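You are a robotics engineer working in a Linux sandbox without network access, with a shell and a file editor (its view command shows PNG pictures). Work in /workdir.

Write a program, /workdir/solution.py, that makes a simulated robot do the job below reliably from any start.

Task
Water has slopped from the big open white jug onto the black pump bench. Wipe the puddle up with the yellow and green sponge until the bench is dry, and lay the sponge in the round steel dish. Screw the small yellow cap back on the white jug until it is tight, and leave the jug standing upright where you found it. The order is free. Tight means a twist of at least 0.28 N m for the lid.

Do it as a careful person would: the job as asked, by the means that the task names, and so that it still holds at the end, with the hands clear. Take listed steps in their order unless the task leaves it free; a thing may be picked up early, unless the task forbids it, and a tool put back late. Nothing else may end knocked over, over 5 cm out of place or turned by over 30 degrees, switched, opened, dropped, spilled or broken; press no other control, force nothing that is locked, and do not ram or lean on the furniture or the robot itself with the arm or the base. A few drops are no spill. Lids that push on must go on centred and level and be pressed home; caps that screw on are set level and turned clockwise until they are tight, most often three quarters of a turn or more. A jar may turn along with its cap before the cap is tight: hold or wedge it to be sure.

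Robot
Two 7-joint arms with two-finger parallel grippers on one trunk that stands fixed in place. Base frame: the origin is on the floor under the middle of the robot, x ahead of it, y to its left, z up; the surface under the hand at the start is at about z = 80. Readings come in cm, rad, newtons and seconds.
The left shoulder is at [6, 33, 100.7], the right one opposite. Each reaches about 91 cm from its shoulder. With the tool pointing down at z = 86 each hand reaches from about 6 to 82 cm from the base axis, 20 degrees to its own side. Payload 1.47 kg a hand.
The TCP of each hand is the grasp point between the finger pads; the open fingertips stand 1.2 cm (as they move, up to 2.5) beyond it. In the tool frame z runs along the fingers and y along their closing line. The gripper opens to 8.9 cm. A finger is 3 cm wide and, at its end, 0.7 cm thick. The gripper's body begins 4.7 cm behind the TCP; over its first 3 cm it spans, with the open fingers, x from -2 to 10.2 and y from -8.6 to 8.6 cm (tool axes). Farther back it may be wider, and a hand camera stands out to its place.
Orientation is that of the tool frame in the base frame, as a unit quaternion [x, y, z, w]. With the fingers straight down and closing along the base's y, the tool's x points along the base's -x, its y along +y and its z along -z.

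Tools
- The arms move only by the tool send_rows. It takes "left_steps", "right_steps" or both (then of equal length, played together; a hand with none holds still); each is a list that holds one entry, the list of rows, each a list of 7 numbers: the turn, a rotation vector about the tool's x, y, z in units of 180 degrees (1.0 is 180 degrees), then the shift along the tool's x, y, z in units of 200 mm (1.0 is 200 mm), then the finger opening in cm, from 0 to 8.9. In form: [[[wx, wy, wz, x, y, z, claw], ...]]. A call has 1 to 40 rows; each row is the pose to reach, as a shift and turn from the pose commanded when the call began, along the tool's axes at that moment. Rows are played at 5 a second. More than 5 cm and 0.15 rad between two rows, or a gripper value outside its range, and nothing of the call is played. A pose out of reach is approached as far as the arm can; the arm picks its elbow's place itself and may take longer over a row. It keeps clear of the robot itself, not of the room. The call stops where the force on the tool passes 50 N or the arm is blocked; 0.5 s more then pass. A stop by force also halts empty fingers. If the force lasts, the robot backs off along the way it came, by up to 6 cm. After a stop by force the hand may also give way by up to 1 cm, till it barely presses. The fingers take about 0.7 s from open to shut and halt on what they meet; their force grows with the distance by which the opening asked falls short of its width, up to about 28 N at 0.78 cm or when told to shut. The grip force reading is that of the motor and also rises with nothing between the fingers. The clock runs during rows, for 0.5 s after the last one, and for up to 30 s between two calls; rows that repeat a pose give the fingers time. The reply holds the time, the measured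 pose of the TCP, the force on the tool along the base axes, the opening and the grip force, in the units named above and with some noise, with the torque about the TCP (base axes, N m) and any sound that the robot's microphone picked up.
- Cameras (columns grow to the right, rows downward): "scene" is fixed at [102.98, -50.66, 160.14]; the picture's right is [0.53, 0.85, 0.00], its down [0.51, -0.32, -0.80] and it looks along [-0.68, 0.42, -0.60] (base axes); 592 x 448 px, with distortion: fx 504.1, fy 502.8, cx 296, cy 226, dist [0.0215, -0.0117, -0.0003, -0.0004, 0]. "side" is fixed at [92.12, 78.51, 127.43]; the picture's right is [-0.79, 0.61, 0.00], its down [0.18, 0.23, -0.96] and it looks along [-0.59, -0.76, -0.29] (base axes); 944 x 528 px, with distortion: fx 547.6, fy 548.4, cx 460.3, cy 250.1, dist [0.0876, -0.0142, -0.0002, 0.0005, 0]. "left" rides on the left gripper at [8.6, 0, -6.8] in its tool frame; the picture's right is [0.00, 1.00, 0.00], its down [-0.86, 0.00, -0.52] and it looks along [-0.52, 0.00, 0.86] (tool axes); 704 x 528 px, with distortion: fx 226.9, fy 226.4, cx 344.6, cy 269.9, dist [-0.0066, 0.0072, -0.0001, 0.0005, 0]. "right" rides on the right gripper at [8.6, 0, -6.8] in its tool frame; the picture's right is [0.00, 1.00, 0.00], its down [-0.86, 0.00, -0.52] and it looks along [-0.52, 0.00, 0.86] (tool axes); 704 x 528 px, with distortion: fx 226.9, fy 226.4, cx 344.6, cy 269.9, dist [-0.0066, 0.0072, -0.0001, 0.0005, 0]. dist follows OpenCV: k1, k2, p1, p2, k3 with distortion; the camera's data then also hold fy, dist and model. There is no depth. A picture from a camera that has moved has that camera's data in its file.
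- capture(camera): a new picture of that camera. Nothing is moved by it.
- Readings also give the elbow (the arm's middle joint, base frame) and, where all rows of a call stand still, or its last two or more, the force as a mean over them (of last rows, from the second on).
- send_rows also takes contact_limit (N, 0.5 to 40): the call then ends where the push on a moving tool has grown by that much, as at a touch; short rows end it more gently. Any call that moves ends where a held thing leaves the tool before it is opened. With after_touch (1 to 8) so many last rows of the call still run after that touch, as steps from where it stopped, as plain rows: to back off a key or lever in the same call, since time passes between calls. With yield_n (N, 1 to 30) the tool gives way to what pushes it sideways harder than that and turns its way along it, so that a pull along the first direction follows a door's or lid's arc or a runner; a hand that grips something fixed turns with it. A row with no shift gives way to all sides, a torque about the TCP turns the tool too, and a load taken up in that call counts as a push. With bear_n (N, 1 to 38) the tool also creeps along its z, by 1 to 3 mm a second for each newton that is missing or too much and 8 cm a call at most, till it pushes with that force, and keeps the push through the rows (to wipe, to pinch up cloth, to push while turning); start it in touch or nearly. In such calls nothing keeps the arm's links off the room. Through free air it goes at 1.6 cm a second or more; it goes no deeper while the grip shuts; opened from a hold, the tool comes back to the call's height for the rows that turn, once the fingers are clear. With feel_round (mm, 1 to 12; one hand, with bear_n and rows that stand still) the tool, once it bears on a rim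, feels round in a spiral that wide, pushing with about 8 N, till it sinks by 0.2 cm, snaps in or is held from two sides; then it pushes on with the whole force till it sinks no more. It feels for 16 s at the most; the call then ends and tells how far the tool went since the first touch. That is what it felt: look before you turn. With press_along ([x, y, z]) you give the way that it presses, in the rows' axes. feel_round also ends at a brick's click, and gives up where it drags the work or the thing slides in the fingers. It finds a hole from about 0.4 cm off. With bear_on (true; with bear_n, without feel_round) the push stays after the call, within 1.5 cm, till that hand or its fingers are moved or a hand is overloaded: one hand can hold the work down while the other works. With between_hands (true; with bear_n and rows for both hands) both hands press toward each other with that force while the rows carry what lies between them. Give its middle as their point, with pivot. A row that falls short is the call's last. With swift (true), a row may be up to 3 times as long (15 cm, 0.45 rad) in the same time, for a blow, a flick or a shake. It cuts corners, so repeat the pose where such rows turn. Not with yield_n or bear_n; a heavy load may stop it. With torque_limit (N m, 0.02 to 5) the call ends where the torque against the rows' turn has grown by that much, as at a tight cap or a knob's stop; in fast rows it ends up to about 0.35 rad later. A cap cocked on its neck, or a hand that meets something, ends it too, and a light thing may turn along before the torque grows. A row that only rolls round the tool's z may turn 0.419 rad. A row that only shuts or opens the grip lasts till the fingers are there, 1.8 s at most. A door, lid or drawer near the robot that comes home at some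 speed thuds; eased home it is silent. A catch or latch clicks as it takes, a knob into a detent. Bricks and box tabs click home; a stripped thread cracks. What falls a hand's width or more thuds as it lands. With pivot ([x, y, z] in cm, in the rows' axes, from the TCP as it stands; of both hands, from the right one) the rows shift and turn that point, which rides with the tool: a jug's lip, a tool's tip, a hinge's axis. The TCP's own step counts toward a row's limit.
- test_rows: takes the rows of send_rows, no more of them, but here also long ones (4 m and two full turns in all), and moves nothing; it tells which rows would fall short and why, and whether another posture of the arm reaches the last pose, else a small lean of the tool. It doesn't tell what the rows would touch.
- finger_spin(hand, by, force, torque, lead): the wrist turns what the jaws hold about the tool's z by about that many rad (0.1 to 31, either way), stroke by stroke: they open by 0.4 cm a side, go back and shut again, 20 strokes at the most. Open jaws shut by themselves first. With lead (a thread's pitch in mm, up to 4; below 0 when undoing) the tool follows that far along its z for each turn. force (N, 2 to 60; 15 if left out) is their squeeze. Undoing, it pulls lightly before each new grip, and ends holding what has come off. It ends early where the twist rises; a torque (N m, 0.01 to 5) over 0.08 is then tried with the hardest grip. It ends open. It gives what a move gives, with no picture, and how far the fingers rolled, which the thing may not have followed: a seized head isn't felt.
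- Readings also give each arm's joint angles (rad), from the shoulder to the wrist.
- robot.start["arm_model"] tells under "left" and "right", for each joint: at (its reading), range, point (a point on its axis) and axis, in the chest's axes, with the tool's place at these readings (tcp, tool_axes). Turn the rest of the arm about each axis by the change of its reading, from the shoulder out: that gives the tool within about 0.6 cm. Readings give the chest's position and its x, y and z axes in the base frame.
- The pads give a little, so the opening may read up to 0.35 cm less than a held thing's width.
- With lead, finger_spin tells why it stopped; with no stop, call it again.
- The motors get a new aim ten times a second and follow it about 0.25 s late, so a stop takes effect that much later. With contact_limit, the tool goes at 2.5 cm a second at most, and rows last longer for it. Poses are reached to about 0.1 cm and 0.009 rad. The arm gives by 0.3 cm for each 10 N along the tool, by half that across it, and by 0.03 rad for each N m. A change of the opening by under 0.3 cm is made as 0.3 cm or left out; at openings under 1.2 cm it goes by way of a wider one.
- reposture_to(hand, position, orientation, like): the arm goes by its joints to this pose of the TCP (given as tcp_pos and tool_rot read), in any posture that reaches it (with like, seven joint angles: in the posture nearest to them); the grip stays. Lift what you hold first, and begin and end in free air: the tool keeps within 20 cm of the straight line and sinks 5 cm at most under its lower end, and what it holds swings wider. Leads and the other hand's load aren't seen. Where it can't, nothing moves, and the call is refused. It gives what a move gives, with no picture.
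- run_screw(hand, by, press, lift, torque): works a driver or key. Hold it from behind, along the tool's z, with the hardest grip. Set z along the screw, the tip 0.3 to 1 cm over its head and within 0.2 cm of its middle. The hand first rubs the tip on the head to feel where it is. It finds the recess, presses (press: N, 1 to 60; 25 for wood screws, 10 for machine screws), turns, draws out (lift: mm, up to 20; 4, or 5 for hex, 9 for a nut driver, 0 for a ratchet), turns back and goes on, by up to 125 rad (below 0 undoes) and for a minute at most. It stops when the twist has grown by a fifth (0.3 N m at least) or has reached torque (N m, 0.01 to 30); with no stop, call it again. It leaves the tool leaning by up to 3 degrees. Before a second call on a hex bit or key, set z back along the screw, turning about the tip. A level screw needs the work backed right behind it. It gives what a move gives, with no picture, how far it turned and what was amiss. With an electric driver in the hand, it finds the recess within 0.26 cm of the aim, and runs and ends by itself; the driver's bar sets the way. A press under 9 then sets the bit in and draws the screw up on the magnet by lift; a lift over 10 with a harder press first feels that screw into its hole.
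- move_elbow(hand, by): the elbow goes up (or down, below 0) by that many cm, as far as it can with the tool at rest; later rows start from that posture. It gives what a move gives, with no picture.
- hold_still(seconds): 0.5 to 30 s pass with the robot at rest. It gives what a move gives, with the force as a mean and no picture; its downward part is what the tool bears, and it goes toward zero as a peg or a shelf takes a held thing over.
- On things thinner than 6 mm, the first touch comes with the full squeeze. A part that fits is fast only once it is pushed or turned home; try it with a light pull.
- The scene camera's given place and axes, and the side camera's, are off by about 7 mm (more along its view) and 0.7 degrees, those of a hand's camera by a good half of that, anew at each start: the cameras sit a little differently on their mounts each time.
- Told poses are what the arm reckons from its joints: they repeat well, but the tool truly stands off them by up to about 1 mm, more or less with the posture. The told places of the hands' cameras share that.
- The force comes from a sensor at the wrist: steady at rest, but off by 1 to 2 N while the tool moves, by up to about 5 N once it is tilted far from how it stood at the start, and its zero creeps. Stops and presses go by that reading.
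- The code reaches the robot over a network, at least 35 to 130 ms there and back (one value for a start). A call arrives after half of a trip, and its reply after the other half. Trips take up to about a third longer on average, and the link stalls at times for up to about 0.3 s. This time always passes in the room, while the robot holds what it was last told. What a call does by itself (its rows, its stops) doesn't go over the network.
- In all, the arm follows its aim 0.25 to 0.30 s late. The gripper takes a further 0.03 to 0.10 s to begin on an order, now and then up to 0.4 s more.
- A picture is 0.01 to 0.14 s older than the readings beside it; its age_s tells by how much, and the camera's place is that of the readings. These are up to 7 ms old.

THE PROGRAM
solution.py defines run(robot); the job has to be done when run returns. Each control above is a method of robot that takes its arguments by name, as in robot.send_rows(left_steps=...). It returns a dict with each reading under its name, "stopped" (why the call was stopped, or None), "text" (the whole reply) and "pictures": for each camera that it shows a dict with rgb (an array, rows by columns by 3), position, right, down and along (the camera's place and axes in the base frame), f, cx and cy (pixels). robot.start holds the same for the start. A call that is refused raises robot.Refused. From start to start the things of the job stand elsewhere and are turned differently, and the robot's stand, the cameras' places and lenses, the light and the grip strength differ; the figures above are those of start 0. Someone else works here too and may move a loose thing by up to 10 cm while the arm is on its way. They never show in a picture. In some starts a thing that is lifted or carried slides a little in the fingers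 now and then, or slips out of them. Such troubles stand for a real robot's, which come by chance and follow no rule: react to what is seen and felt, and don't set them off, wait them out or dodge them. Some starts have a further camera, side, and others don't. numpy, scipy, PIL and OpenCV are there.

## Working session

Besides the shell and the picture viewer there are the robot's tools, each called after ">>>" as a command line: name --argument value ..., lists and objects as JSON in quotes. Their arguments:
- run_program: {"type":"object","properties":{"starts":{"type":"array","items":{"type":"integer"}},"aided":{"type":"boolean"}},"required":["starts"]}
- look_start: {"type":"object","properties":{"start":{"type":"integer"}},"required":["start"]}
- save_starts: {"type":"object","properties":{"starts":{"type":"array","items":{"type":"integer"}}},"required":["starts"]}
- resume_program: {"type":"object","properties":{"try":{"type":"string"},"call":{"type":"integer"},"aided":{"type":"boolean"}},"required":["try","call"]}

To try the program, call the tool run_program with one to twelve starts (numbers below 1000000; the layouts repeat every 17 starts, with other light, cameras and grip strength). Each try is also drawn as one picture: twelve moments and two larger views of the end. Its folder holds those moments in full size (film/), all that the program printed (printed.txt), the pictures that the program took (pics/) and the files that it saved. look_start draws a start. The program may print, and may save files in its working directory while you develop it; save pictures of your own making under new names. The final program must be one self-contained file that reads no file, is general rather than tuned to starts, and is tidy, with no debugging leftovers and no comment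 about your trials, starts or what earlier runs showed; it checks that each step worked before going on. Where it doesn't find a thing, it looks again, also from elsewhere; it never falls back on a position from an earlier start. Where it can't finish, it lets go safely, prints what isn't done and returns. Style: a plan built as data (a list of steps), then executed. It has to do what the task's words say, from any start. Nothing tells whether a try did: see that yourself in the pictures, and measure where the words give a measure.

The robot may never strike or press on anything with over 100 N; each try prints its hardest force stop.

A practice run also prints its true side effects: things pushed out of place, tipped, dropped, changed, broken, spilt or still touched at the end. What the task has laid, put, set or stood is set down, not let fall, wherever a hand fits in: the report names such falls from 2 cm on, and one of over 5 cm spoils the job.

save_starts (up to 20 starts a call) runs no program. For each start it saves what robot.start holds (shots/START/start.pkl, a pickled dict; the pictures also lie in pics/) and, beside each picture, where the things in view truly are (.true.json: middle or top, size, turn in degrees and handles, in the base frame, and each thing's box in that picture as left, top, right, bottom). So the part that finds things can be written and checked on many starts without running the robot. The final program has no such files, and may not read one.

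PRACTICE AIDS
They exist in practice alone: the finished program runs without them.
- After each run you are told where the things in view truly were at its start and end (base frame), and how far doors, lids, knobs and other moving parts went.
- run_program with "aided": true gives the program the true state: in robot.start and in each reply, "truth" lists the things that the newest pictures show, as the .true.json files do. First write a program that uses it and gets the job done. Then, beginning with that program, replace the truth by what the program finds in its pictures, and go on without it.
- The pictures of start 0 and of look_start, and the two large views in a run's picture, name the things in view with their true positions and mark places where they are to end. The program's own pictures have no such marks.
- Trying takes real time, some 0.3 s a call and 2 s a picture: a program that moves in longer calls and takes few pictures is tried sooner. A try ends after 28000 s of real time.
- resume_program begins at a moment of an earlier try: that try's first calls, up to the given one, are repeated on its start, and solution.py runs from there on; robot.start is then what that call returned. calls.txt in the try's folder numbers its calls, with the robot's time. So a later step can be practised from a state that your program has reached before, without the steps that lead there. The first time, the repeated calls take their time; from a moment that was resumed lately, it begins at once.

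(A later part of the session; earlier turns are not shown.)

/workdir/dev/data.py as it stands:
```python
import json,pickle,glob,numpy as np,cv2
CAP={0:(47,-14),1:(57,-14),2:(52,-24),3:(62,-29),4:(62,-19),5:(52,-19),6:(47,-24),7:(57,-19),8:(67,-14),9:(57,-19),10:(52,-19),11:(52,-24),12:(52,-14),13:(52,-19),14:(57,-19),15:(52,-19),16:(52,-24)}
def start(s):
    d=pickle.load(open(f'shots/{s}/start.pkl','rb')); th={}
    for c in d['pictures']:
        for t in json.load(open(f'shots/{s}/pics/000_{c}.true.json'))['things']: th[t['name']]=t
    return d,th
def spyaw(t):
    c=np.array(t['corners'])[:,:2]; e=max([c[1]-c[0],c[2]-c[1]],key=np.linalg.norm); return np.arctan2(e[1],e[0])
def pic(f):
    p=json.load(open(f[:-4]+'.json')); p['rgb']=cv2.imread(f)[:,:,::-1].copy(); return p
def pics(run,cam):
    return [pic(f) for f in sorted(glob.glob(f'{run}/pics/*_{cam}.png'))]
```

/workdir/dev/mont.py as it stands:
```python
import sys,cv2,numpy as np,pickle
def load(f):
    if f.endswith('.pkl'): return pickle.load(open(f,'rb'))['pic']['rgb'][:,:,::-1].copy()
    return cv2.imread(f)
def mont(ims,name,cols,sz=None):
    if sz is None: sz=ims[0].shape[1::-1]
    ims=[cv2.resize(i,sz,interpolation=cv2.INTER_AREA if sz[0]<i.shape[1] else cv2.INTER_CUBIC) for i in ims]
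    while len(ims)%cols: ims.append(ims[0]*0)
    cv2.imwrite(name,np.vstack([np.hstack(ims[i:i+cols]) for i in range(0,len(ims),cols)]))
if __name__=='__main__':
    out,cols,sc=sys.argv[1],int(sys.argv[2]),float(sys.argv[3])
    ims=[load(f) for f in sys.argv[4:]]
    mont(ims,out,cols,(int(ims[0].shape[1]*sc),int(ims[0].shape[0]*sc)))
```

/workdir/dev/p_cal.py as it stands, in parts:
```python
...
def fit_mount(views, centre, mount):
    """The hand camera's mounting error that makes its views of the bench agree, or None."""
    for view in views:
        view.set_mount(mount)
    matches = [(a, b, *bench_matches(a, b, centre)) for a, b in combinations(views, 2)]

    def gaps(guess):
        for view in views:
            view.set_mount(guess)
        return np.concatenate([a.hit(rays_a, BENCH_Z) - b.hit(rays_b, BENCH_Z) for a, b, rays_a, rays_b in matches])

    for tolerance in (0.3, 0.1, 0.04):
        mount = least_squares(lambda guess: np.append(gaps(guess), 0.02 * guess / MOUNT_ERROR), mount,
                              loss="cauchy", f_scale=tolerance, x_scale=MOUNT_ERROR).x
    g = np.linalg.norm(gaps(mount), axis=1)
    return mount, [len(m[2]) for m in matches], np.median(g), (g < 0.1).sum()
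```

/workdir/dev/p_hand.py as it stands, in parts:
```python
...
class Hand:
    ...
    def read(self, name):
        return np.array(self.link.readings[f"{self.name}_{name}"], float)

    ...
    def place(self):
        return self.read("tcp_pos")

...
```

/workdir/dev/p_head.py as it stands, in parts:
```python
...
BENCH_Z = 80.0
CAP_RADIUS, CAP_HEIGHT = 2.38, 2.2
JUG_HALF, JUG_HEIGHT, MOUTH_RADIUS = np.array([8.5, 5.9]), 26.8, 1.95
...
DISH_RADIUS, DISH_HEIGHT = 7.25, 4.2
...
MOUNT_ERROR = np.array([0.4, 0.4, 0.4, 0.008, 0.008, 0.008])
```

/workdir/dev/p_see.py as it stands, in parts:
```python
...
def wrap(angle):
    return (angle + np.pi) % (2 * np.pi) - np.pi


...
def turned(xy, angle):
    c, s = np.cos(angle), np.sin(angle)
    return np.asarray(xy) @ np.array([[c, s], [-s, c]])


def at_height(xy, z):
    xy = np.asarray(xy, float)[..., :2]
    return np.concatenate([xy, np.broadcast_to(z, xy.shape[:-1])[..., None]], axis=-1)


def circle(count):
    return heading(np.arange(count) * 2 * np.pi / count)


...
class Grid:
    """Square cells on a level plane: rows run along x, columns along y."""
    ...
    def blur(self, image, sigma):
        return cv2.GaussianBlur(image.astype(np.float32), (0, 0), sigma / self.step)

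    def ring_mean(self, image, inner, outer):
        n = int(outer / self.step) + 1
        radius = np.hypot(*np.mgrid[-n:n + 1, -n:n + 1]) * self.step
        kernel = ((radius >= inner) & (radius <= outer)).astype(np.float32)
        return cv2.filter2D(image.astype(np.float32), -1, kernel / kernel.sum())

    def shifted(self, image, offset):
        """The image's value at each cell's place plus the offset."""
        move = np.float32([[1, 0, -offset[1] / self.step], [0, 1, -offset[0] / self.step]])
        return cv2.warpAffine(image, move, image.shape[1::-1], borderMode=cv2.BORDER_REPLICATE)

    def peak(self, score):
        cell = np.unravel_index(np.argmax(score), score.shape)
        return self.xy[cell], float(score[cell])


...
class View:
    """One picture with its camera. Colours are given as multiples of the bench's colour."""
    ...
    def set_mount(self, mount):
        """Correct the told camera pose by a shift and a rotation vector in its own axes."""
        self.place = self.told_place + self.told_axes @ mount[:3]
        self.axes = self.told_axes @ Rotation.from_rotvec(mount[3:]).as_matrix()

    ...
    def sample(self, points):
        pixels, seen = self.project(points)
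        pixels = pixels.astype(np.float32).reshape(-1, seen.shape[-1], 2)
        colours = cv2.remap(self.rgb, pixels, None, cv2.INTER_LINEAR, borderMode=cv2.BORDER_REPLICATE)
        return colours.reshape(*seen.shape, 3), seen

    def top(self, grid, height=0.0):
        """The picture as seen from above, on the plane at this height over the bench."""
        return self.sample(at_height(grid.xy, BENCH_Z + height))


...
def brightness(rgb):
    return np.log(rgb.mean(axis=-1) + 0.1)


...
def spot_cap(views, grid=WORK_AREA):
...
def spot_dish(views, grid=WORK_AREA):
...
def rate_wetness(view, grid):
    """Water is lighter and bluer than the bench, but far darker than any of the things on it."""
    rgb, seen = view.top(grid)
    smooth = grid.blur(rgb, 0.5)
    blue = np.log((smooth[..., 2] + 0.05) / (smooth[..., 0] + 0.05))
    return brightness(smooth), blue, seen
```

View /workdir/pics/a.png

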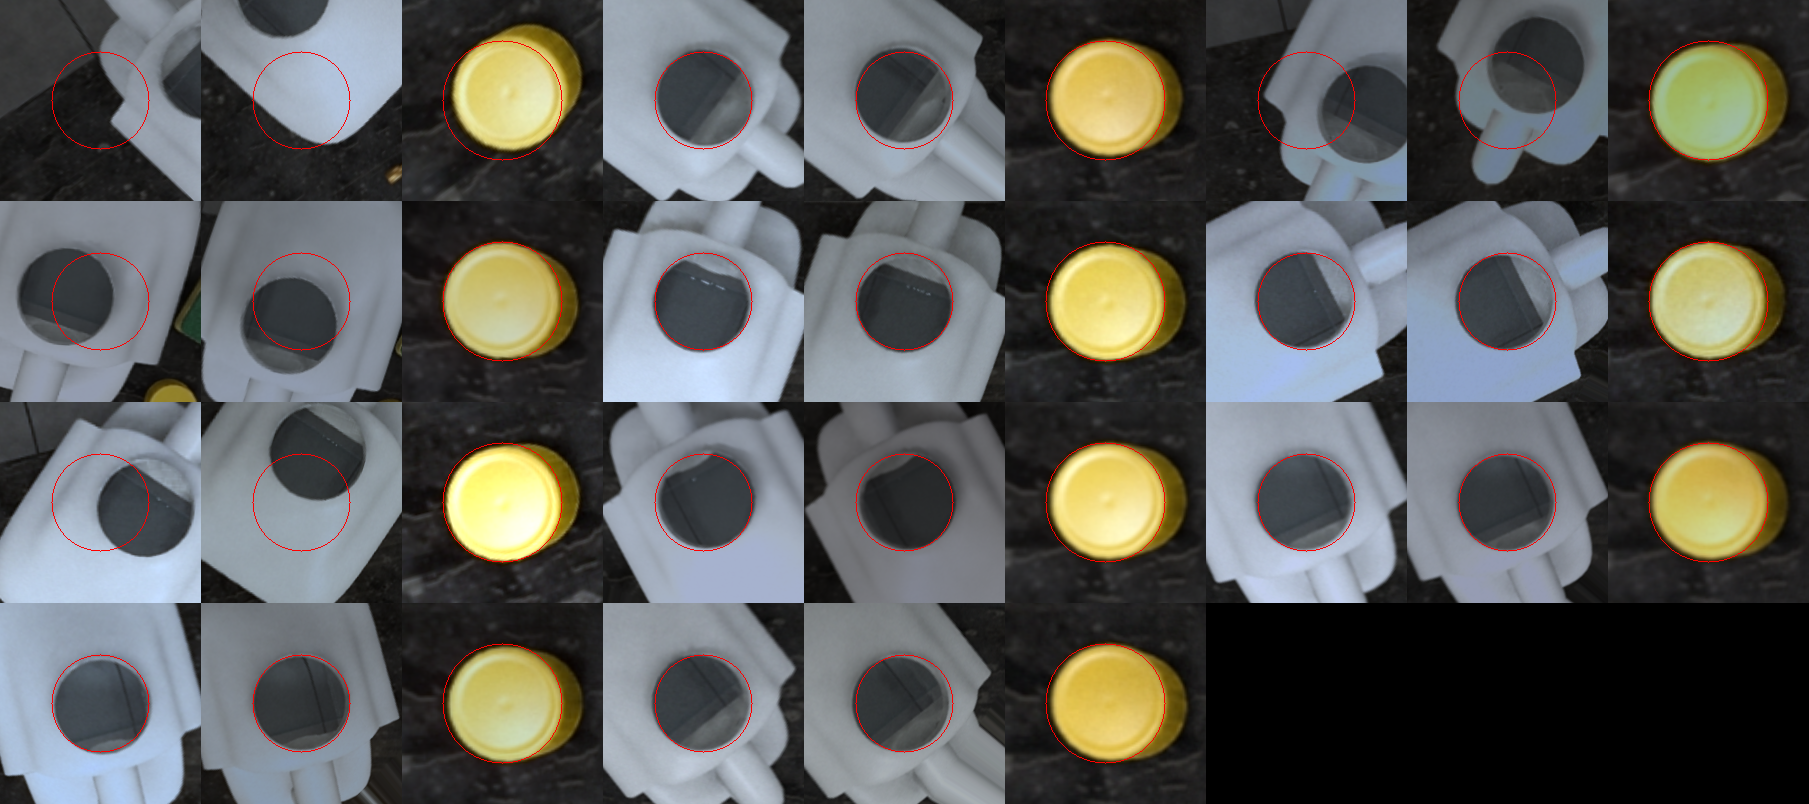

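```bash
cd /workdir; python3 - <<'E'
s=open('dev/p_cal.py').read()
a=s.index('    for tolerance in')
s=s[:a]+'''    for tolerance in (1.0, 0.3, 0.1, 0.05):
        weight = 1 / np.sqrt(1 + np.sum(gaps(mount) ** 2, axis=1, keepdims=True) / tolerance ** 2)
        mount = least_squares(lambda guess: np.append(weight * gaps(guess) / 0.15, guess / MOUNT_ERROR), mount,
                              x_scale=MOUNT_ERROR).x
    g = np.linalg.norm(gaps(mount), axis=1)
    return mount, [len(m[2]) for m in matches], np.median(g), (g < 0.1).sum()


def edge_offsets(view, measure, points, outward, span):
    """How far along outward from each point the measure falls most steeply, and by how much."""
    along = np.linspace(-span, span, 61)
    colours, _ = view.sample(points[:, None] + along[:, None] * outward[:, None])
    fall = -ndimage.gaussian_filter1d(measure(colours), 2.5, axis=1, order=1, mode="nearest")
    return along[fall.argmax(axis=1)], fall.max(axis=1)


def fit_ring(view, measure, centre, radius, heights, span):
    """Middle and radius of a round outline, and the share of it that was found.

    heights(ways) gives the height over the bench at which the outline runs in each direction.
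    """
    ways = circle(72)
    for reach in (span, span / 2):
        points = at_height(centre + radius * ways, BENCH_Z + heights(ways))
        offsets, strength = edge_offsets(view, measure, points, at_height(ways, 0.0), reach)
        weight = np.clip(strength / (np.percentile(strength, 70) + 1e-9), 0, 1)
        terms, change = at_height(ways, 1.0), np.zeros(3)
        for tolerance in reach * np.array([0.6, 0.3, 0.15, 0.1, 0.1]):
            trust = weight / np.sqrt(1 + ((offsets - terms @ change) / tolerance) ** 2)
            change = np.linalg.lstsq(terms * trust[:, None], offsets * trust, rcond=None)[0]
        centre, radius = centre + change[:2], radius + change[2]
    return centre, radius, np.mean((np.abs(offsets - terms @ change) < 0.15 * span) & (weight > 0.2))


def ring_contrast(grid, image, radius, gap, most):
    """For each cell, by how much the image is higher just inside a ring round it than just outside."""
    steps = [grid.shifted(image, (radius - gap) * way) - grid.shifted(image, (radius + gap) * way)
             for way in circle(24)]
    return np.clip(steps, -most / 2, most).mean(axis=0) / most


def find_mouth(view, near):
    """Middle of the jug's open mouth: a dark disc in the white."""
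    grid = Grid(near, 14, 0.1)
    rgb, seen = view.top(grid, JUG_HEIGHT)
    light = grid.blur(brightness(rgb), 0.1)
    white = grid.ring_mean(light > 0.6, MOUTH_RADIUS + 0.1, MOUTH_RADIUS + 0.6)
    centre, score = grid.peak(ring_contrast(grid, -light, MOUTH_RADIUS, 0.3, 0.3) * white * seen)
    centre, radius, found = fit_ring(view, lambda colours: -brightness(colours), centre, MOUTH_RADIUS,
                                     lambda ways: JUG_HEIGHT, 0.4)
    return centre, score, radius, found


def find_cap(view, near):
    """Middle of the cap as it lies flat on the bench."""
    centre = spot_cap([view], Grid(near, 16, 0.2))
    if centre is None:
        return None
    away = centre - view.place[:2]
    centre, radius, found = fit_ring(
        view, lambda colours: np.minimum(np.minimum(colours[..., 0], colours[..., 1]) - colours[..., 2], 1.0), centre, CAP_RADIUS,
        lambda ways: np.where(ways @ away > 0, CAP_HEIGHT - 0.1, 0.0), 0.7)
    return centre, radius, found


def find_dish(view, near):
    centre, score = spot_dish([view], Grid(near, 16, 0.25))
    centre, radius, found = fit_ring(view, lambda colours: np.minimum(brightness(colours), 1.0), centre, DISH_RADIUS,
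                                     lambda ways: DISH_HEIGHT, 0.9)
    return centre, score, radius, found


def find_jug_yaw(views, centre):
    """The turn at which the jug's body stays within the white in all views."""
    yaws = np.arange(0, np.pi, 0.04)
    ways = circle(40)
    outline = ways / (np.sum((ways / (JUG_HALF - 0.3)) ** 6, axis=1, keepdims=True)) ** (1 / 6)
    points = np.array([[at_height(centre + turned(outline, yaw), BENCH_Z + height) for height in (2, 7, 12)]
                       for yaw in yaws])
    dark = 0
    for view in views:
        colours, seen = view.sample(points)
        dark = dark + ((brightness(colours) < 0.55) & seen).sum(axis=(1, 2))
    return yaws[np.argmin(ndimage.gaussian_filter1d(dark.astype(float), 3, mode="wrap"))]
'''
open('dev/p_cal.py','w').write(s)
E
cat > dev/t5.py <<'E'
import sys,time; sys.path.insert(0,'dev')
exec(''.join(open(f'dev/{n}.py').read() for n in ('p_head','p_see','p_cal')))
from data import *
from mont import mont
np.set_printoptions(precision=2,suppress=True,linewidth=200)
for s in (1,2,3,4,5,6,7,9,10,11,14):
    d,th=start(s); P=pics(f'runs/009_start{s}','right')
    V=[View(p,True) for p in P[1:]]; t0=time.time(); J=np.array(th['water jug']['centre'][:2])
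    m,*q=fit_mount([V[i] for i in (0,1,2,4)],CAP[s],np.zeros(6))
    for v in V: v.set_mount(m)
    print(s,m[:3],np.degrees(m[3:]),q[0],'%.3f'%q[1],q[2],'%.1fs'%(time.time()-t0))
    o=[find_mouth(v,J+2) for v in V[:3]]
    c=[find_cap(v,np.array(CAP[s])+1.) for v in V[2:]]
    S=[View(d['pictures'][c],c in('left','right')) for c in ('left','right','scene')]
    print('    mouth',*['%s s%.2f r%.2f f%.2f'%(a-J,b,c_,d_) for a,b,c_,d_ in o],'yawerr %.0f'%np.degrees(wrap(2*(find_jug_yaw(V[:3]+S[:2],J)-np.radians(th['water jug']['yaw'])))/2))
    print('    cap',*['%s r%.2f f%.2f'%(a-CAP[s],b,c_) for a,b,c_ in c])
E
python3 dev/t5.py
```

```text
1 [-0.34 -0.26 -0.07] [-0.1   0.12 -0.25] [6, 88, 56, 22, 3, 140] 0.018 286 0.4s
    mouth [0.17 0.05] s0.98 r1.87 f0.83 [0.15 0.04] s0.94 r1.84 f0.99 [-0.77 16.26] s0.39 r1.98 f0.31 yawerr -0
    cap [ 0.08 -0.02] r2.49 f0.97 [ 0.16 -0.06] r2.51 f0.99 [ 0.08 -0.02] r2.45 f0.99
2 [0.39 0.02 0.61] [-0.34  0.16 -0.06] [6, 112, 50, 2, 3, 108] 0.033 249 0.4s
    mouth [-0.11 -0.03] s1.00 r1.90 f0.81 [-0.11 -0.12] s1.00 r1.90 f0.81 [-7.09 16.18] s0.48 r1.81 f0.33 yawerr 1
    cap [-0.18  0.03] r2.53 f0.97 [-0.1   0.12] r2.55 f1.00 [-0.15  0.05] r2.45 f0.97
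3 [-0.21  0.03 -0.08] [-0.22  0.18  0.09] [5, 110, 66, 38, 1, 141] 0.024 291 0.3s
    mouth [-0.03  0.21] s1.00 r1.92 f0.86 [-0.1   0.22] s1.00 r1.90 f0.85 [-0.08 13.8 ] s0.35 r1.86 f0.28 yawerr -3
    cap [-0.02 -0.05] r2.49 f0.97 [0.02 0.01] r2.53 f0.97 [-0.02 -0.  ] r2.46 f0.99
4 [ 0.06  0.12 -0.45] [-0.15  0.    0.16] [0, 78, 22, 41, 14, 110] 0.033 212 0.3s
    mouth [-0.13 -0.  ] s1.00 r1.92 f0.93 [-0.15 -0.02] s1.00 r1.89 f0.85 [6.34 6.88] s0.43 r1.81 f0.44 yawerr 2
    cap [-0.07 -0.13] r2.46 f0.97 [-0.06 -0.08] r2.50 f0.99 [-0.09 -0.12] r2.45 f0.99
5 [ 0.21 -0.31  0.03] [-0.37  0.02 -0.04] [25, 235, 112, 21, 0, 129] 0.031 460 0.4s
    mouth [ 0.17 -0.05] s0.99 r1.89 f0.78 [0.13 0.05] s0.98 r1.86 f0.76 [-11.94 -11.84] s-0.00 r1.78 f0.29 yawerr -3
    cap [0.05 0.03] r2.53 f0.96 [0.09 0.06] r2.55 f1.00 [0.05 0.02] r2.46 f0.99
6 [ 0.37  0.45 -0.41] [-0.34 -0.26 -0.1 ] [8, 105, 67, 10, 2, 120] 0.027 279 0.3s
    mouth [-0.06 -0.11] s0.89 r1.90 f0.71 [-0.02 -0.13] s0.88 r1.90 f0.79 [1.7  9.99] s0.51 r1.96 f0.21 yawerr -0
    cap [-0.02 -0.08] r2.50 f0.85 [-0.01 -0.04] r2.52 f0.99 [-0.04 -0.06] r2.44 f0.94
7 [-0.35  0.21 -0.36] [ 0.07  0.16 -0.17] [6, 176, 83, 1, 0, 105] 0.026 344 0.3s
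    mouth [ 0.06 -0.05] s0.90 r1.88 f0.71 [ 0.03 -0.13] s0.91 r1.88 f0.71 [-11.82 -12.23] s0.00 r1.98 f0.26 yawerr -4
    cap [-0.03 -0.13] r2.48 f1.00 [-0.05 -0.01] r2.50 f1.00 [-0.04 -0.13] r2.44 f0.99
9 [-0.15 -0.13  0.53] [-0.17 -0.23  0.08] [25, 211, 117, 19, 0, 135] 0.021 483 0.4s
    mouth [-0.05  0.19] s1.00 r1.92 f0.75 [-0.09  0.19] s1.00 r1.90 f0.82 [-12.01 -11.88] s-0.00 r1.89 f0.08 yawerr 2
    cap [-0.07  0.04] r2.53 f0.96 [-0.04  0.09] r2.56 f0.99 [-0.06  0.07] r2.48 f0.97
10 [-0.17  0.01  0.19] [-0.01  0.37 -0.32] [31, 237, 118, 25, 1, 139] 0.031 526 0.4s
    mouth [-0.02 -0.06] s1.00 r1.88 f0.97 [-0.07 -0.07] s1.00 r1.89 f0.83 [-12.04 -11.77] s-0.00 r1.90 f0.24 yawerr 0
    cap [-0.11 -0.06] r2.54 f0.96 [-0.1   0.01] r2.57 f0.97 [-0.08 -0.04] r2.46 f0.99
11 [-0.07 -0.24  1.22] [-0.3  -0.27 -0.19] [38, 256, 94, 31, 2, 117] 0.036 498 0.4s
    mouth [ 0.13 -0.06] s1.00 r1.88 f0.92 [ 0.14 -0.05] s1.00 r1.88 f0.82 [-11.77 -11.96] s-0.00 r2.00 f0.31 yawerr 2
    cap [0.04 0.09] r2.52 f0.99 [0.06 0.11] r2.55 f0.99 [0.01 0.1 ] r2.45 f0.99
14 [ 0.2  -0.09  0.4 ] [ 0.11  0.16 -0.22] [3, 148, 93, 1, 0, 138] 0.023 353 0.3s
    mouth [-0.03 -0.07] s1.00 r1.89 f0.79 [-0.05 -0.14] s1.00 r1.90 f0.81 [-12.19 -11.97] s-0.00 r1.97 f0.29 yawerr 3
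    cap [-0.09  0.09] r2.53 f0.97 [-0.05  0.11] r2.55 f0.99 [-0.08  0.1 ] r2.46 f0.99
```

```bash
cd /workdir; cat > dev/t6.py <<'E'
import sys,time; sys.path.insert(0,'dev')
exec(''.join(open(f'dev/{n}.py').read() for n in ('p_head','p_see','p_cal')))
from data import *
from mont import mont
np.set_printoptions(precision=2,suppress=True,linewidth=200)
ims=[]
for s in (1,2,3,5,6,9,11,14):
    P=pics(f'runs/009_start{s}','left'); v=View(P[1],True)
    c=np.array(CAP[s])+[-3,24.]
    g=Grid(c,16,0.15)
    rgb,seen=v.top(g); L,B,_=rate_wetness(v,g)
    ins=np.linalg.norm(g.xy-c,axis=-1)<2.5; ring=(abs(np.linalg.norm(g.xy-c,axis=-1)-7.5)<1.5)
    print(s,'in',rgb[ins].mean(0),'out',rgb[ring].mean(0),'L %.2f %.2f+-%.2f'%(L[ins].mean(),L[ring].mean(),L[ring].std()),'B %.3f+-%.3f %.3f+-%.3f'%(B[ins].mean(),B[ins].std(),B[ring].mean(),B[ring].std()))
    u=lambda a:np.repeat(np.clip(a*255,0,255).astype(np.uint8)[...,None],3,2)
    ims.append(np.vstack([np.clip(rgb*80,0,255).astype(np.uint8)[:,:,::-1],u(L+0.1),u(B*2.5+0.3),u(g.blur(rgb[...,2]-0.75*rgb[...,0],0.4))]))
mont(ims,'pics/a.png',8)
E
python3 dev/t6.py
```

```text
1 in [1.44 1.53 1.67] out [1.03 1.03 1.03] L 0.49 0.11+-0.11 B 0.145+-0.008 -0.005+-0.023
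2 in [1.57 1.68 1.81] out [1.12 1.12 1.12] L 0.58 0.19+-0.10 B 0.136+-0.008 -0.000+-0.023
3 in [1.41 1.5  1.66] out [1.04 1.03 1.01] L 0.49 0.11+-0.14 B 0.156+-0.006 -0.030+-0.102
5 in [1.62 1.72 1.85] out [1.14 1.14 1.13] L 0.60 0.20+-0.12 B 0.129+-0.006 -0.007+-0.054
6 in [1.62 1.71 1.87] out [1.17 1.17 1.17] L 0.60 0.23+-0.10 B 0.138+-0.006 0.000+-0.020
9 in [1.49 1.58 1.71] out [1.08 1.08 1.05] L 0.53 0.15+-0.13 B 0.134+-0.007 -0.021+-0.081
11 in [1.59 1.7  1.86] out [1.15 1.15 1.16] L 0.59 0.22+-0.10 B 0.155+-0.006 0.008+-0.023
14 in [1.52 1.6  1.71] out [1.1  1.09 1.09] L 0.54 0.17+-0.10 B 0.113+-0.007 -0.009+-0.021
```

View /workdir/pics/a.png

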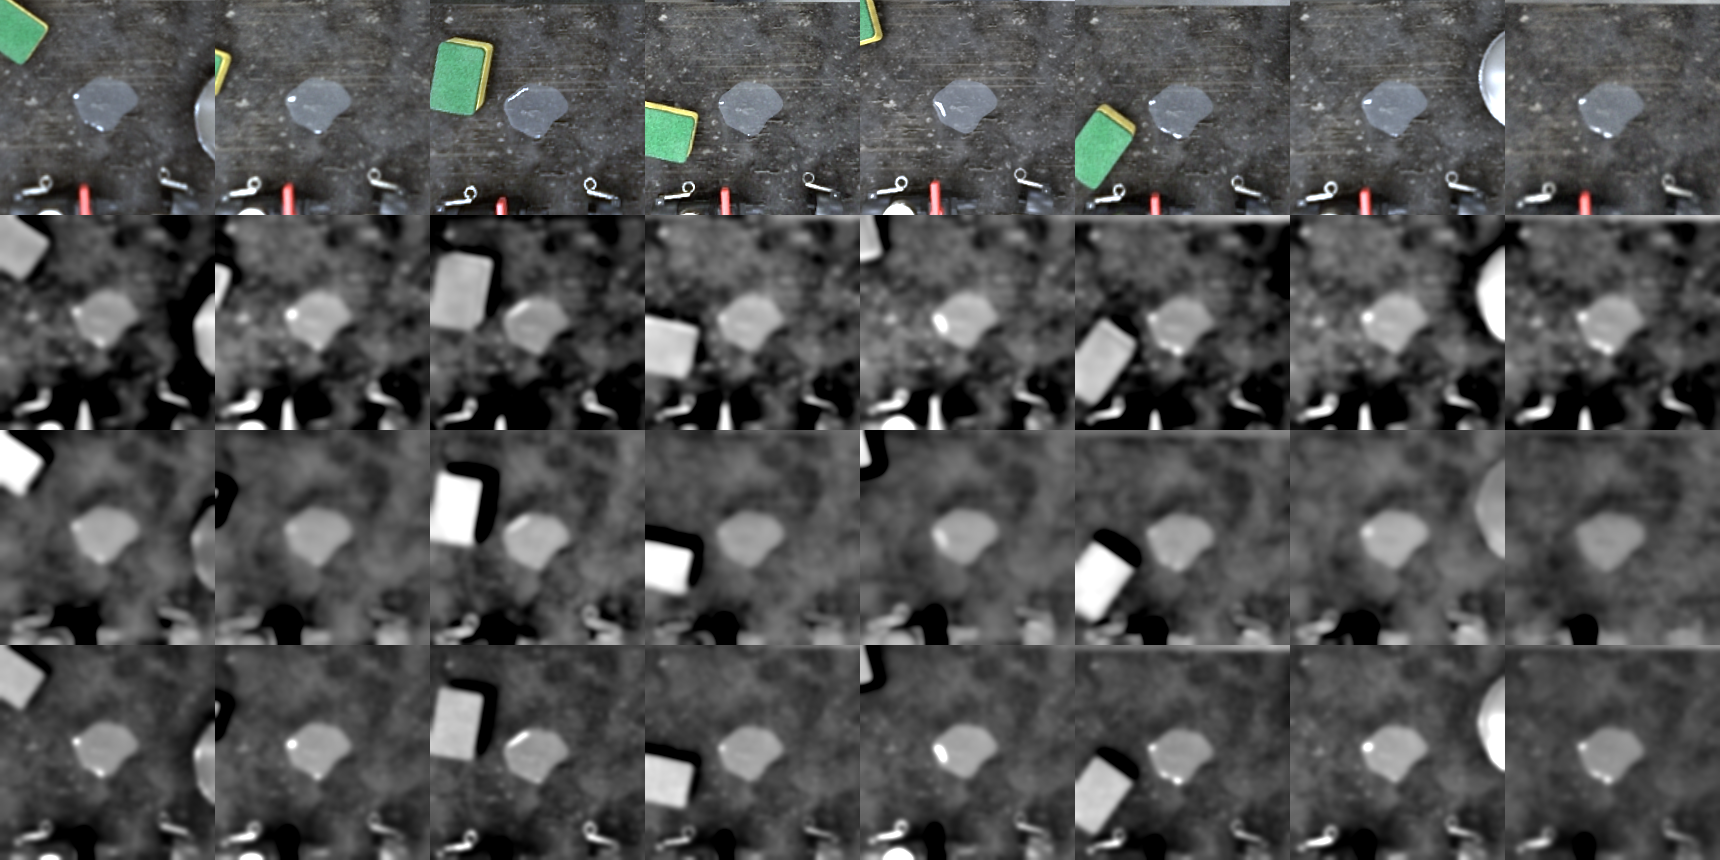

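```bash
cd /workdir/dev; ls -la . ../runs | head -80; cat p_head.py p_see.py
```

```text
.:
total 100
drwxr-xr-x 2 agent agent 4096 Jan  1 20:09 .
drwxr-xr-x 7 agent agent 4096 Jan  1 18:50 ..
-rw-r--r-- 1 agent agent  292 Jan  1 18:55 common.py
-rw-r--r-- 1 agent agent  777 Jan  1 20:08 data.py
-rw-r--r-- 1 agent agent 1233 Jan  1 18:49 e1.py
-rw-r--r-- 1 agent agent 1476 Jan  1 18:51 e2.py
-rw-r--r-- 1 agent agent  492 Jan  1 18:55 e3.py
-rw-r--r-- 1 agent agent 1499 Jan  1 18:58 e4.py
-rw-r--r-- 1 agent agent  470 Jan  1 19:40 e5.py
-rw-r--r-- 1 agent agent 1401 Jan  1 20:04 e6.py
-rw-r--r-- 1 agent agent 3378 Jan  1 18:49 lib0.py
-rw-r--r-- 1 agent agent  688 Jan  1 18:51 mont.py
-rw-r--r-- 1 agent agent 6380 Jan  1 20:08 p_cal.py
-rw-r--r-- 1 agent agent 4095 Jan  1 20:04 p_hand.py
-rw-r--r-- 1 agent agent  588 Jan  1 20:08 p_head.py
-rw-r--r-- 1 agent agent 8535 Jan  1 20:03 p_see.py
-rw-r--r-- 1 agent agent  580 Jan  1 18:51 t1.py
-rw-r--r-- 1 agent agent  704 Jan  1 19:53 t2.py
-rw-r--r-- 1 agent agent  760 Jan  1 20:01 t3.py
-rw-r--r-- 1 agent agent  764 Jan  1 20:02 t4.py
-rw-r--r-- 1 agent agent 1028 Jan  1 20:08 t5.py
-rw-r--r-- 1 agent agent  967 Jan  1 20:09 t6.py

../runs:
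total 76
drwxr-xr-x 19 agent agent 4096 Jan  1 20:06 .
drwxr-xr-x  7 agent agent 4096 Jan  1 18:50 ..
drwxr-xr-x  4 agent agent 4096 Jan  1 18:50 002_start0
drwxr-xr-x  4 agent agent 4096 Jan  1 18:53 003_start0
drwxr-xr-x  4 agent agent 4096 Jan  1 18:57 004_start0
drwxr-xr-x  4 agent agent 4096 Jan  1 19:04 005_start0
drwxr-xr-x  4 agent agent 4096 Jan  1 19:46 006_start0
drwxr-xr-x  4 agent agent 4096 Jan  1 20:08 009_start1
drwxr-xr-x  4 agent agent 4096 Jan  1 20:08 009_start10
drwxr-xr-x  4 agent agent 4096 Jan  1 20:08 009_start11
drwxr-xr-x  4 agent agent 4096 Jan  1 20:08 009_start14
drwxr-xr-x  4 agent agent 4096 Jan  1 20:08 009_start2
drwxr-xr-x  4 agent agent 4096 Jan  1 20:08 009_start3
drwxr-xr-x  4 agent agent 4096 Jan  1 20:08 009_start4
drwxr-xr-x  4 agent agent 4096 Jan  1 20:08 009_start5
drwxr-xr-x  4 agent agent 4096 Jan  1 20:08 009_start6
drwxr-xr-x  4 agent agent 4096 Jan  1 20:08 009_start7
drwxr-xr-x  4 agent agent 4096 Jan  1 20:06 009_start8
drwxr-xr-x  4 agent agent 4096 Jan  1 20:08 009_start9
from itertools import combinations

import cv2
import numpy as np
from scipy import ndimage
from scipy.optimize import least_squares
from scipy.spatial.transform import Rotation

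# Lengths are in cm, angles in rad, all in the base frame unless noted.
BENCH_Z = 80.0
CAP_RADIUS, CAP_HEIGHT = 2.38, 2.2
JUG_HALF, JUG_HEIGHT, MOUTH_RADIUS = np.array([8.5, 5.9]), 26.8, 1.95
SPONGE_HALF, SPONGE_HEIGHT = np.array([4.5, 3.0]), 3.2
DISH_RADIUS, DISH_HEIGHT = 7.25, 4.2
SHOULDER = np.array([6.0, 33.0])
OPEN, CAMERA_OFFSET = 8.9, 8.6
MOUNT_ERROR = np.array([0.4, 0.4, 0.4, 0.008, 0.008, 0.008])


# ---------------------------------------------------------------- geometry

def wrap(angle):
    return (angle + np.pi) % (2 * np.pi) - np.pi


def heading(angle):
    return np.stack([np.cos(angle), np.sin(angle)], axis=-1)


def turned(xy, angle):
    c, s = np.cos(angle), np.sin(angle)
    return np.asarray(xy) @ np.array([[c, s], [-s, c]])


def at_height(xy, z):
    xy = np.asarray(xy, float)[..., :2]
    return np.concatenate([xy, np.broadcast_to(z, xy.shape[:-1])[..., None]], axis=-1)


def circle(count):
    return heading(np.arange(count) * 2 * np.pi / count)


def box_distance(xy, centre, yaw, half):
    """Distance of points from a turned rectangle, below zero inside it."""
    out = np.abs(turned(np.asarray(xy) - centre, -yaw)) - half
    return np.linalg.norm(np.maximum(out, 0), axis=-1) + np.minimum(out.max(axis=-1), 0)


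class Grid:
    """Square cells on a level plane: rows run along x, columns along y."""

    def __init__(self, centre, half, step):
        self.step = step
        counts = np.round(np.broadcast_to(half, 2) / step).astype(int)
        axes = [c + step * np.arange(-n, n + 1) for c, n in zip(centre, counts)]
        self.xy = np.stack(np.meshgrid(*axes, indexing="ij"), axis=-1)

    def blur(self, image, sigma):
        return cv2.GaussianBlur(image.astype(np.float32), (0, 0), sigma / self.step)

    def ring_mean(self, image, inner, outer):
        n = int(outer / self.step) + 1
        radius = np.hypot(*np.mgrid[-n:n + 1, -n:n + 1]) * self.step
        kernel = ((radius >= inner) & (radius <= outer)).astype(np.float32)
        return cv2.filter2D(image.astype(np.float32), -1, kernel / kernel.sum())

    def shifted(self, image, offset):
        """The image's value at each cell's place plus the offset."""
        move = np.float32([[1, 0, -offset[1] / self.step], [0, 1, -offset[0] / self.step]])
        return cv2.warpAffine(image, move, image.shape[1::-1], borderMode=cv2.BORDER_REPLICATE)

    def peak(self, score):
        cell = np.unravel_index(np.argmax(score), score.shape)
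        return self.xy[cell], float(score[cell])


WORK_AREA = Grid((50, 0), (28, 72), 0.4)


class View:
    """One picture with its camera. Colours are given as multiples of the bench's colour."""

    def __init__(self, picture, on_hand, mount=np.zeros(6)):
        self.on_hand = on_hand
        self.matrix = np.array([[picture["f"], 0, picture["cx"]],
                                [0, picture.get("fy", picture["f"]), picture["cy"]], [0, 0, 1.0]])
        self.dist = np.asarray(picture.get("dist", np.zeros(5)), float)
        self.told_place = np.asarray(picture["position"], float)
        self.told_axes = np.array([picture[k] for k in ("right", "down", "along")], float).T
        self.set_mount(mount)
        self.raw = self.rgb = np.asarray(picture["rgb"], np.float32)
        colours, seen = self.sample(at_height(WORK_AREA.xy[20:-20:3, 30:-30:3], BENCH_Z))
        colours = colours[seen] if seen.sum() > 50 else self.raw[::8, ::8].reshape(-1, 3)
        self.rgb = self.raw / np.maximum(np.percentile(colours, 35, axis=0), 5).astype(np.float32)

    def set_mount(self, mount):
        """Correct the told camera pose by a shift and a rotation vector in its own axes."""
        self.place = self.told_place + self.told_axes @ mount[:3]
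        self.axes = self.told_axes @ Rotation.from_rotvec(mount[3:]).as_matrix()

    def project(self, points):
        """Pixels of the points, and which of them are in the picture and clear of the hand."""
        local = (np.asarray(points, float) - self.place) @ self.axes
        depth = np.maximum(local[..., 2], 1e-3)
        x, y = np.clip(local[..., 0] / depth, -2, 2), np.clip(local[..., 1] / depth, -2, 2)
        k1, k2, p1, p2, k3 = self.dist
        r2 = x * x + y * y
        gain = 1 + r2 * (k1 + r2 * (k2 + r2 * k3))
        u = (x * gain + 2 * p1 * x * y + p2 * (r2 + 2 * x * x)) * self.matrix[0, 0] + self.matrix[0, 2]
        v = (y * gain + 2 * p2 * x * y + p1 * (r2 + 2 * y * y)) * self.matrix[1, 1] + self.matrix[1, 2]
        height, width = self.raw.shape[:2]
        seen = (local[..., 2] > 1) & (u > 1) & (u < width - 2) & (v > 1) & (v < height - 2)
        seen &= (y < 0.25) if self.on_hand else (r2 < 1.2)
        return np.stack([u, v], axis=-1), seen

    def rays(self, pixels):
        """Directions of the pixels in the camera's own axes."""
        flat = cv2.undistortPoints(np.asarray(pixels, float).reshape(-1, 1, 2), self.matrix, self.dist)
        return at_height(flat.reshape(-1, 2), 1.0)

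    def hit(self, rays, z):
        rays = rays @ self.axes.T
        return (self.place + rays * (z - self.place[2]) / rays[:, 2:])[:, :2]

    def sample(self, points):
        pixels, seen = self.project(points)
        pixels = pixels.astype(np.float32).reshape(-1, seen.shape[-1], 2)
        colours = cv2.remap(self.rgb, pixels, None, cv2.INTER_LINEAR, borderMode=cv2.BORDER_REPLICATE)
        return colours.reshape(*seen.shape, 3), seen

    def top(self, grid, height=0.0):
        """The picture as seen from above, on the plane at this height over the bench."""
        return self.sample(at_height(grid.xy, BENCH_Z + height))


# ---------------------------------------------------------------- finding things

def brightness(rgb):
    return np.log(rgb.mean(axis=-1) + 0.1)


def yellowness(rgb):
    return (np.minimum(rgb[..., 0], rgb[..., 1]) - rgb[..., 2]) / (rgb.max(axis=-1) + 0.5)


def greenness(rgb):
    return (rgb[..., 1] - np.maximum(rgb[..., 0], rgb[..., 2])) / (rgb.max(axis=-1) + 0.3)


def vote(views, grid, rate):
    """Mean of rate(view) -> (score, seen) over the views that see each cell."""
    scores, seen = map(np.array, zip(*(rate(view) for view in views)))
    return (scores * seen).sum(axis=0) / np.maximum(seen.sum(axis=0), min(len(views), 1.5))


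def spot_cap(views, grid=WORK_AREA):
    def rate(view):
        rgb, seen = view.top(grid, 0.6 * CAP_HEIGHT)
        yellow, green = yellowness(rgb) > 0.25, greenness(rgb) > 0.15
        around = grid.ring_mean(yellow, 3.8, 4.8) + grid.ring_mean(green, 2.0, 3.6)
        return grid.ring_mean(yellow, 0, 1.9) - around, seen

    place, score = grid.peak(vote(views, grid, rate))
    return place if score > 0.55 else None


def spot_dish(views, grid=WORK_AREA):
    def rate(view):
        rgb, seen = view.top(grid, DISH_HEIGHT)
        light = grid.blur(np.minimum(brightness(rgb), 1.0), 0.4)
        steps = [grid.shifted(light, (DISH_RADIUS - 1.0) * way) - grid.shifted(light, (DISH_RADIUS + 0.9) * way)
                 for way in circle(24)]
        return np.clip(steps, -0.2, 0.5).mean(axis=0), seen

    place, score = grid.peak(vote(views, grid, rate))
    return place, score


def spot_jug(views, grid=WORK_AREA):
    """Where a tall white column stands on the dark bench in all views at once."""
    layers = [view.top(grid, height) for view in views for height in (1.5, 6, 11, 16, 21)]
    light = np.array([brightness(rgb) for rgb, _ in layers])
    seen = np.array([seen for _, seen in layers])
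    solid = np.where(seen, light, np.inf).min(axis=0) > 0.6
    white = (np.clip(light - 0.9, 0, 0.6) / 0.6 * seen).sum(axis=0) / np.maximum(seen.sum(axis=0), 8)
    score = grid.ring_mean(solid * white, 0, 6.5) - 0.7 * grid.ring_mean(solid, 11, 15)
    return grid.peak(grid.blur(score, 1.0))


def find_sponge(view, grid):
    """Middle and long axis of the sponge's green top."""
    rgb, seen = view.top(grid, SPONGE_HEIGHT - 0.3)
    rgb = grid.blur(rgb, 0.15)
    green = rgb[..., 1] - (rgb[..., 0] + np.maximum(rgb[..., 0], rgb[..., 2])) / 2
    labels, count = ndimage.label(ndimage.binary_opening((greenness(rgb) > 0.12) & seen, iterations=2))
    best, least = None, 2.0
    for label in range(1, count + 1):
        patch = labels == label
        if patch.sum() * grid.step ** 2 < 30:
            continue
        cells = grid.xy[patch & (green > 0.5 * np.median(green[patch]))]
        centre, size, degrees = cv2.minAreaRect(cells.astype(np.float32))
        misfit = np.abs(np.sort(size)[::-1] - 2 * SPONGE_HALF).sum()
        if misfit < least:
            best, least = (np.array(centre), np.radians(degrees + 90 * (size[1] > size[0])), size), misfit
    return best


def rate_wetness(view, grid):
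    """Water is lighter and bluer than the bench, but far darker than any of the things on it."""
    rgb, seen = view.top(grid)
    smooth = grid.blur(rgb, 0.5)
    blue = np.log((smooth[..., 2] + 0.05) / (smooth[..., 0] + 0.05))
    return brightness(smooth), blue, seen
```

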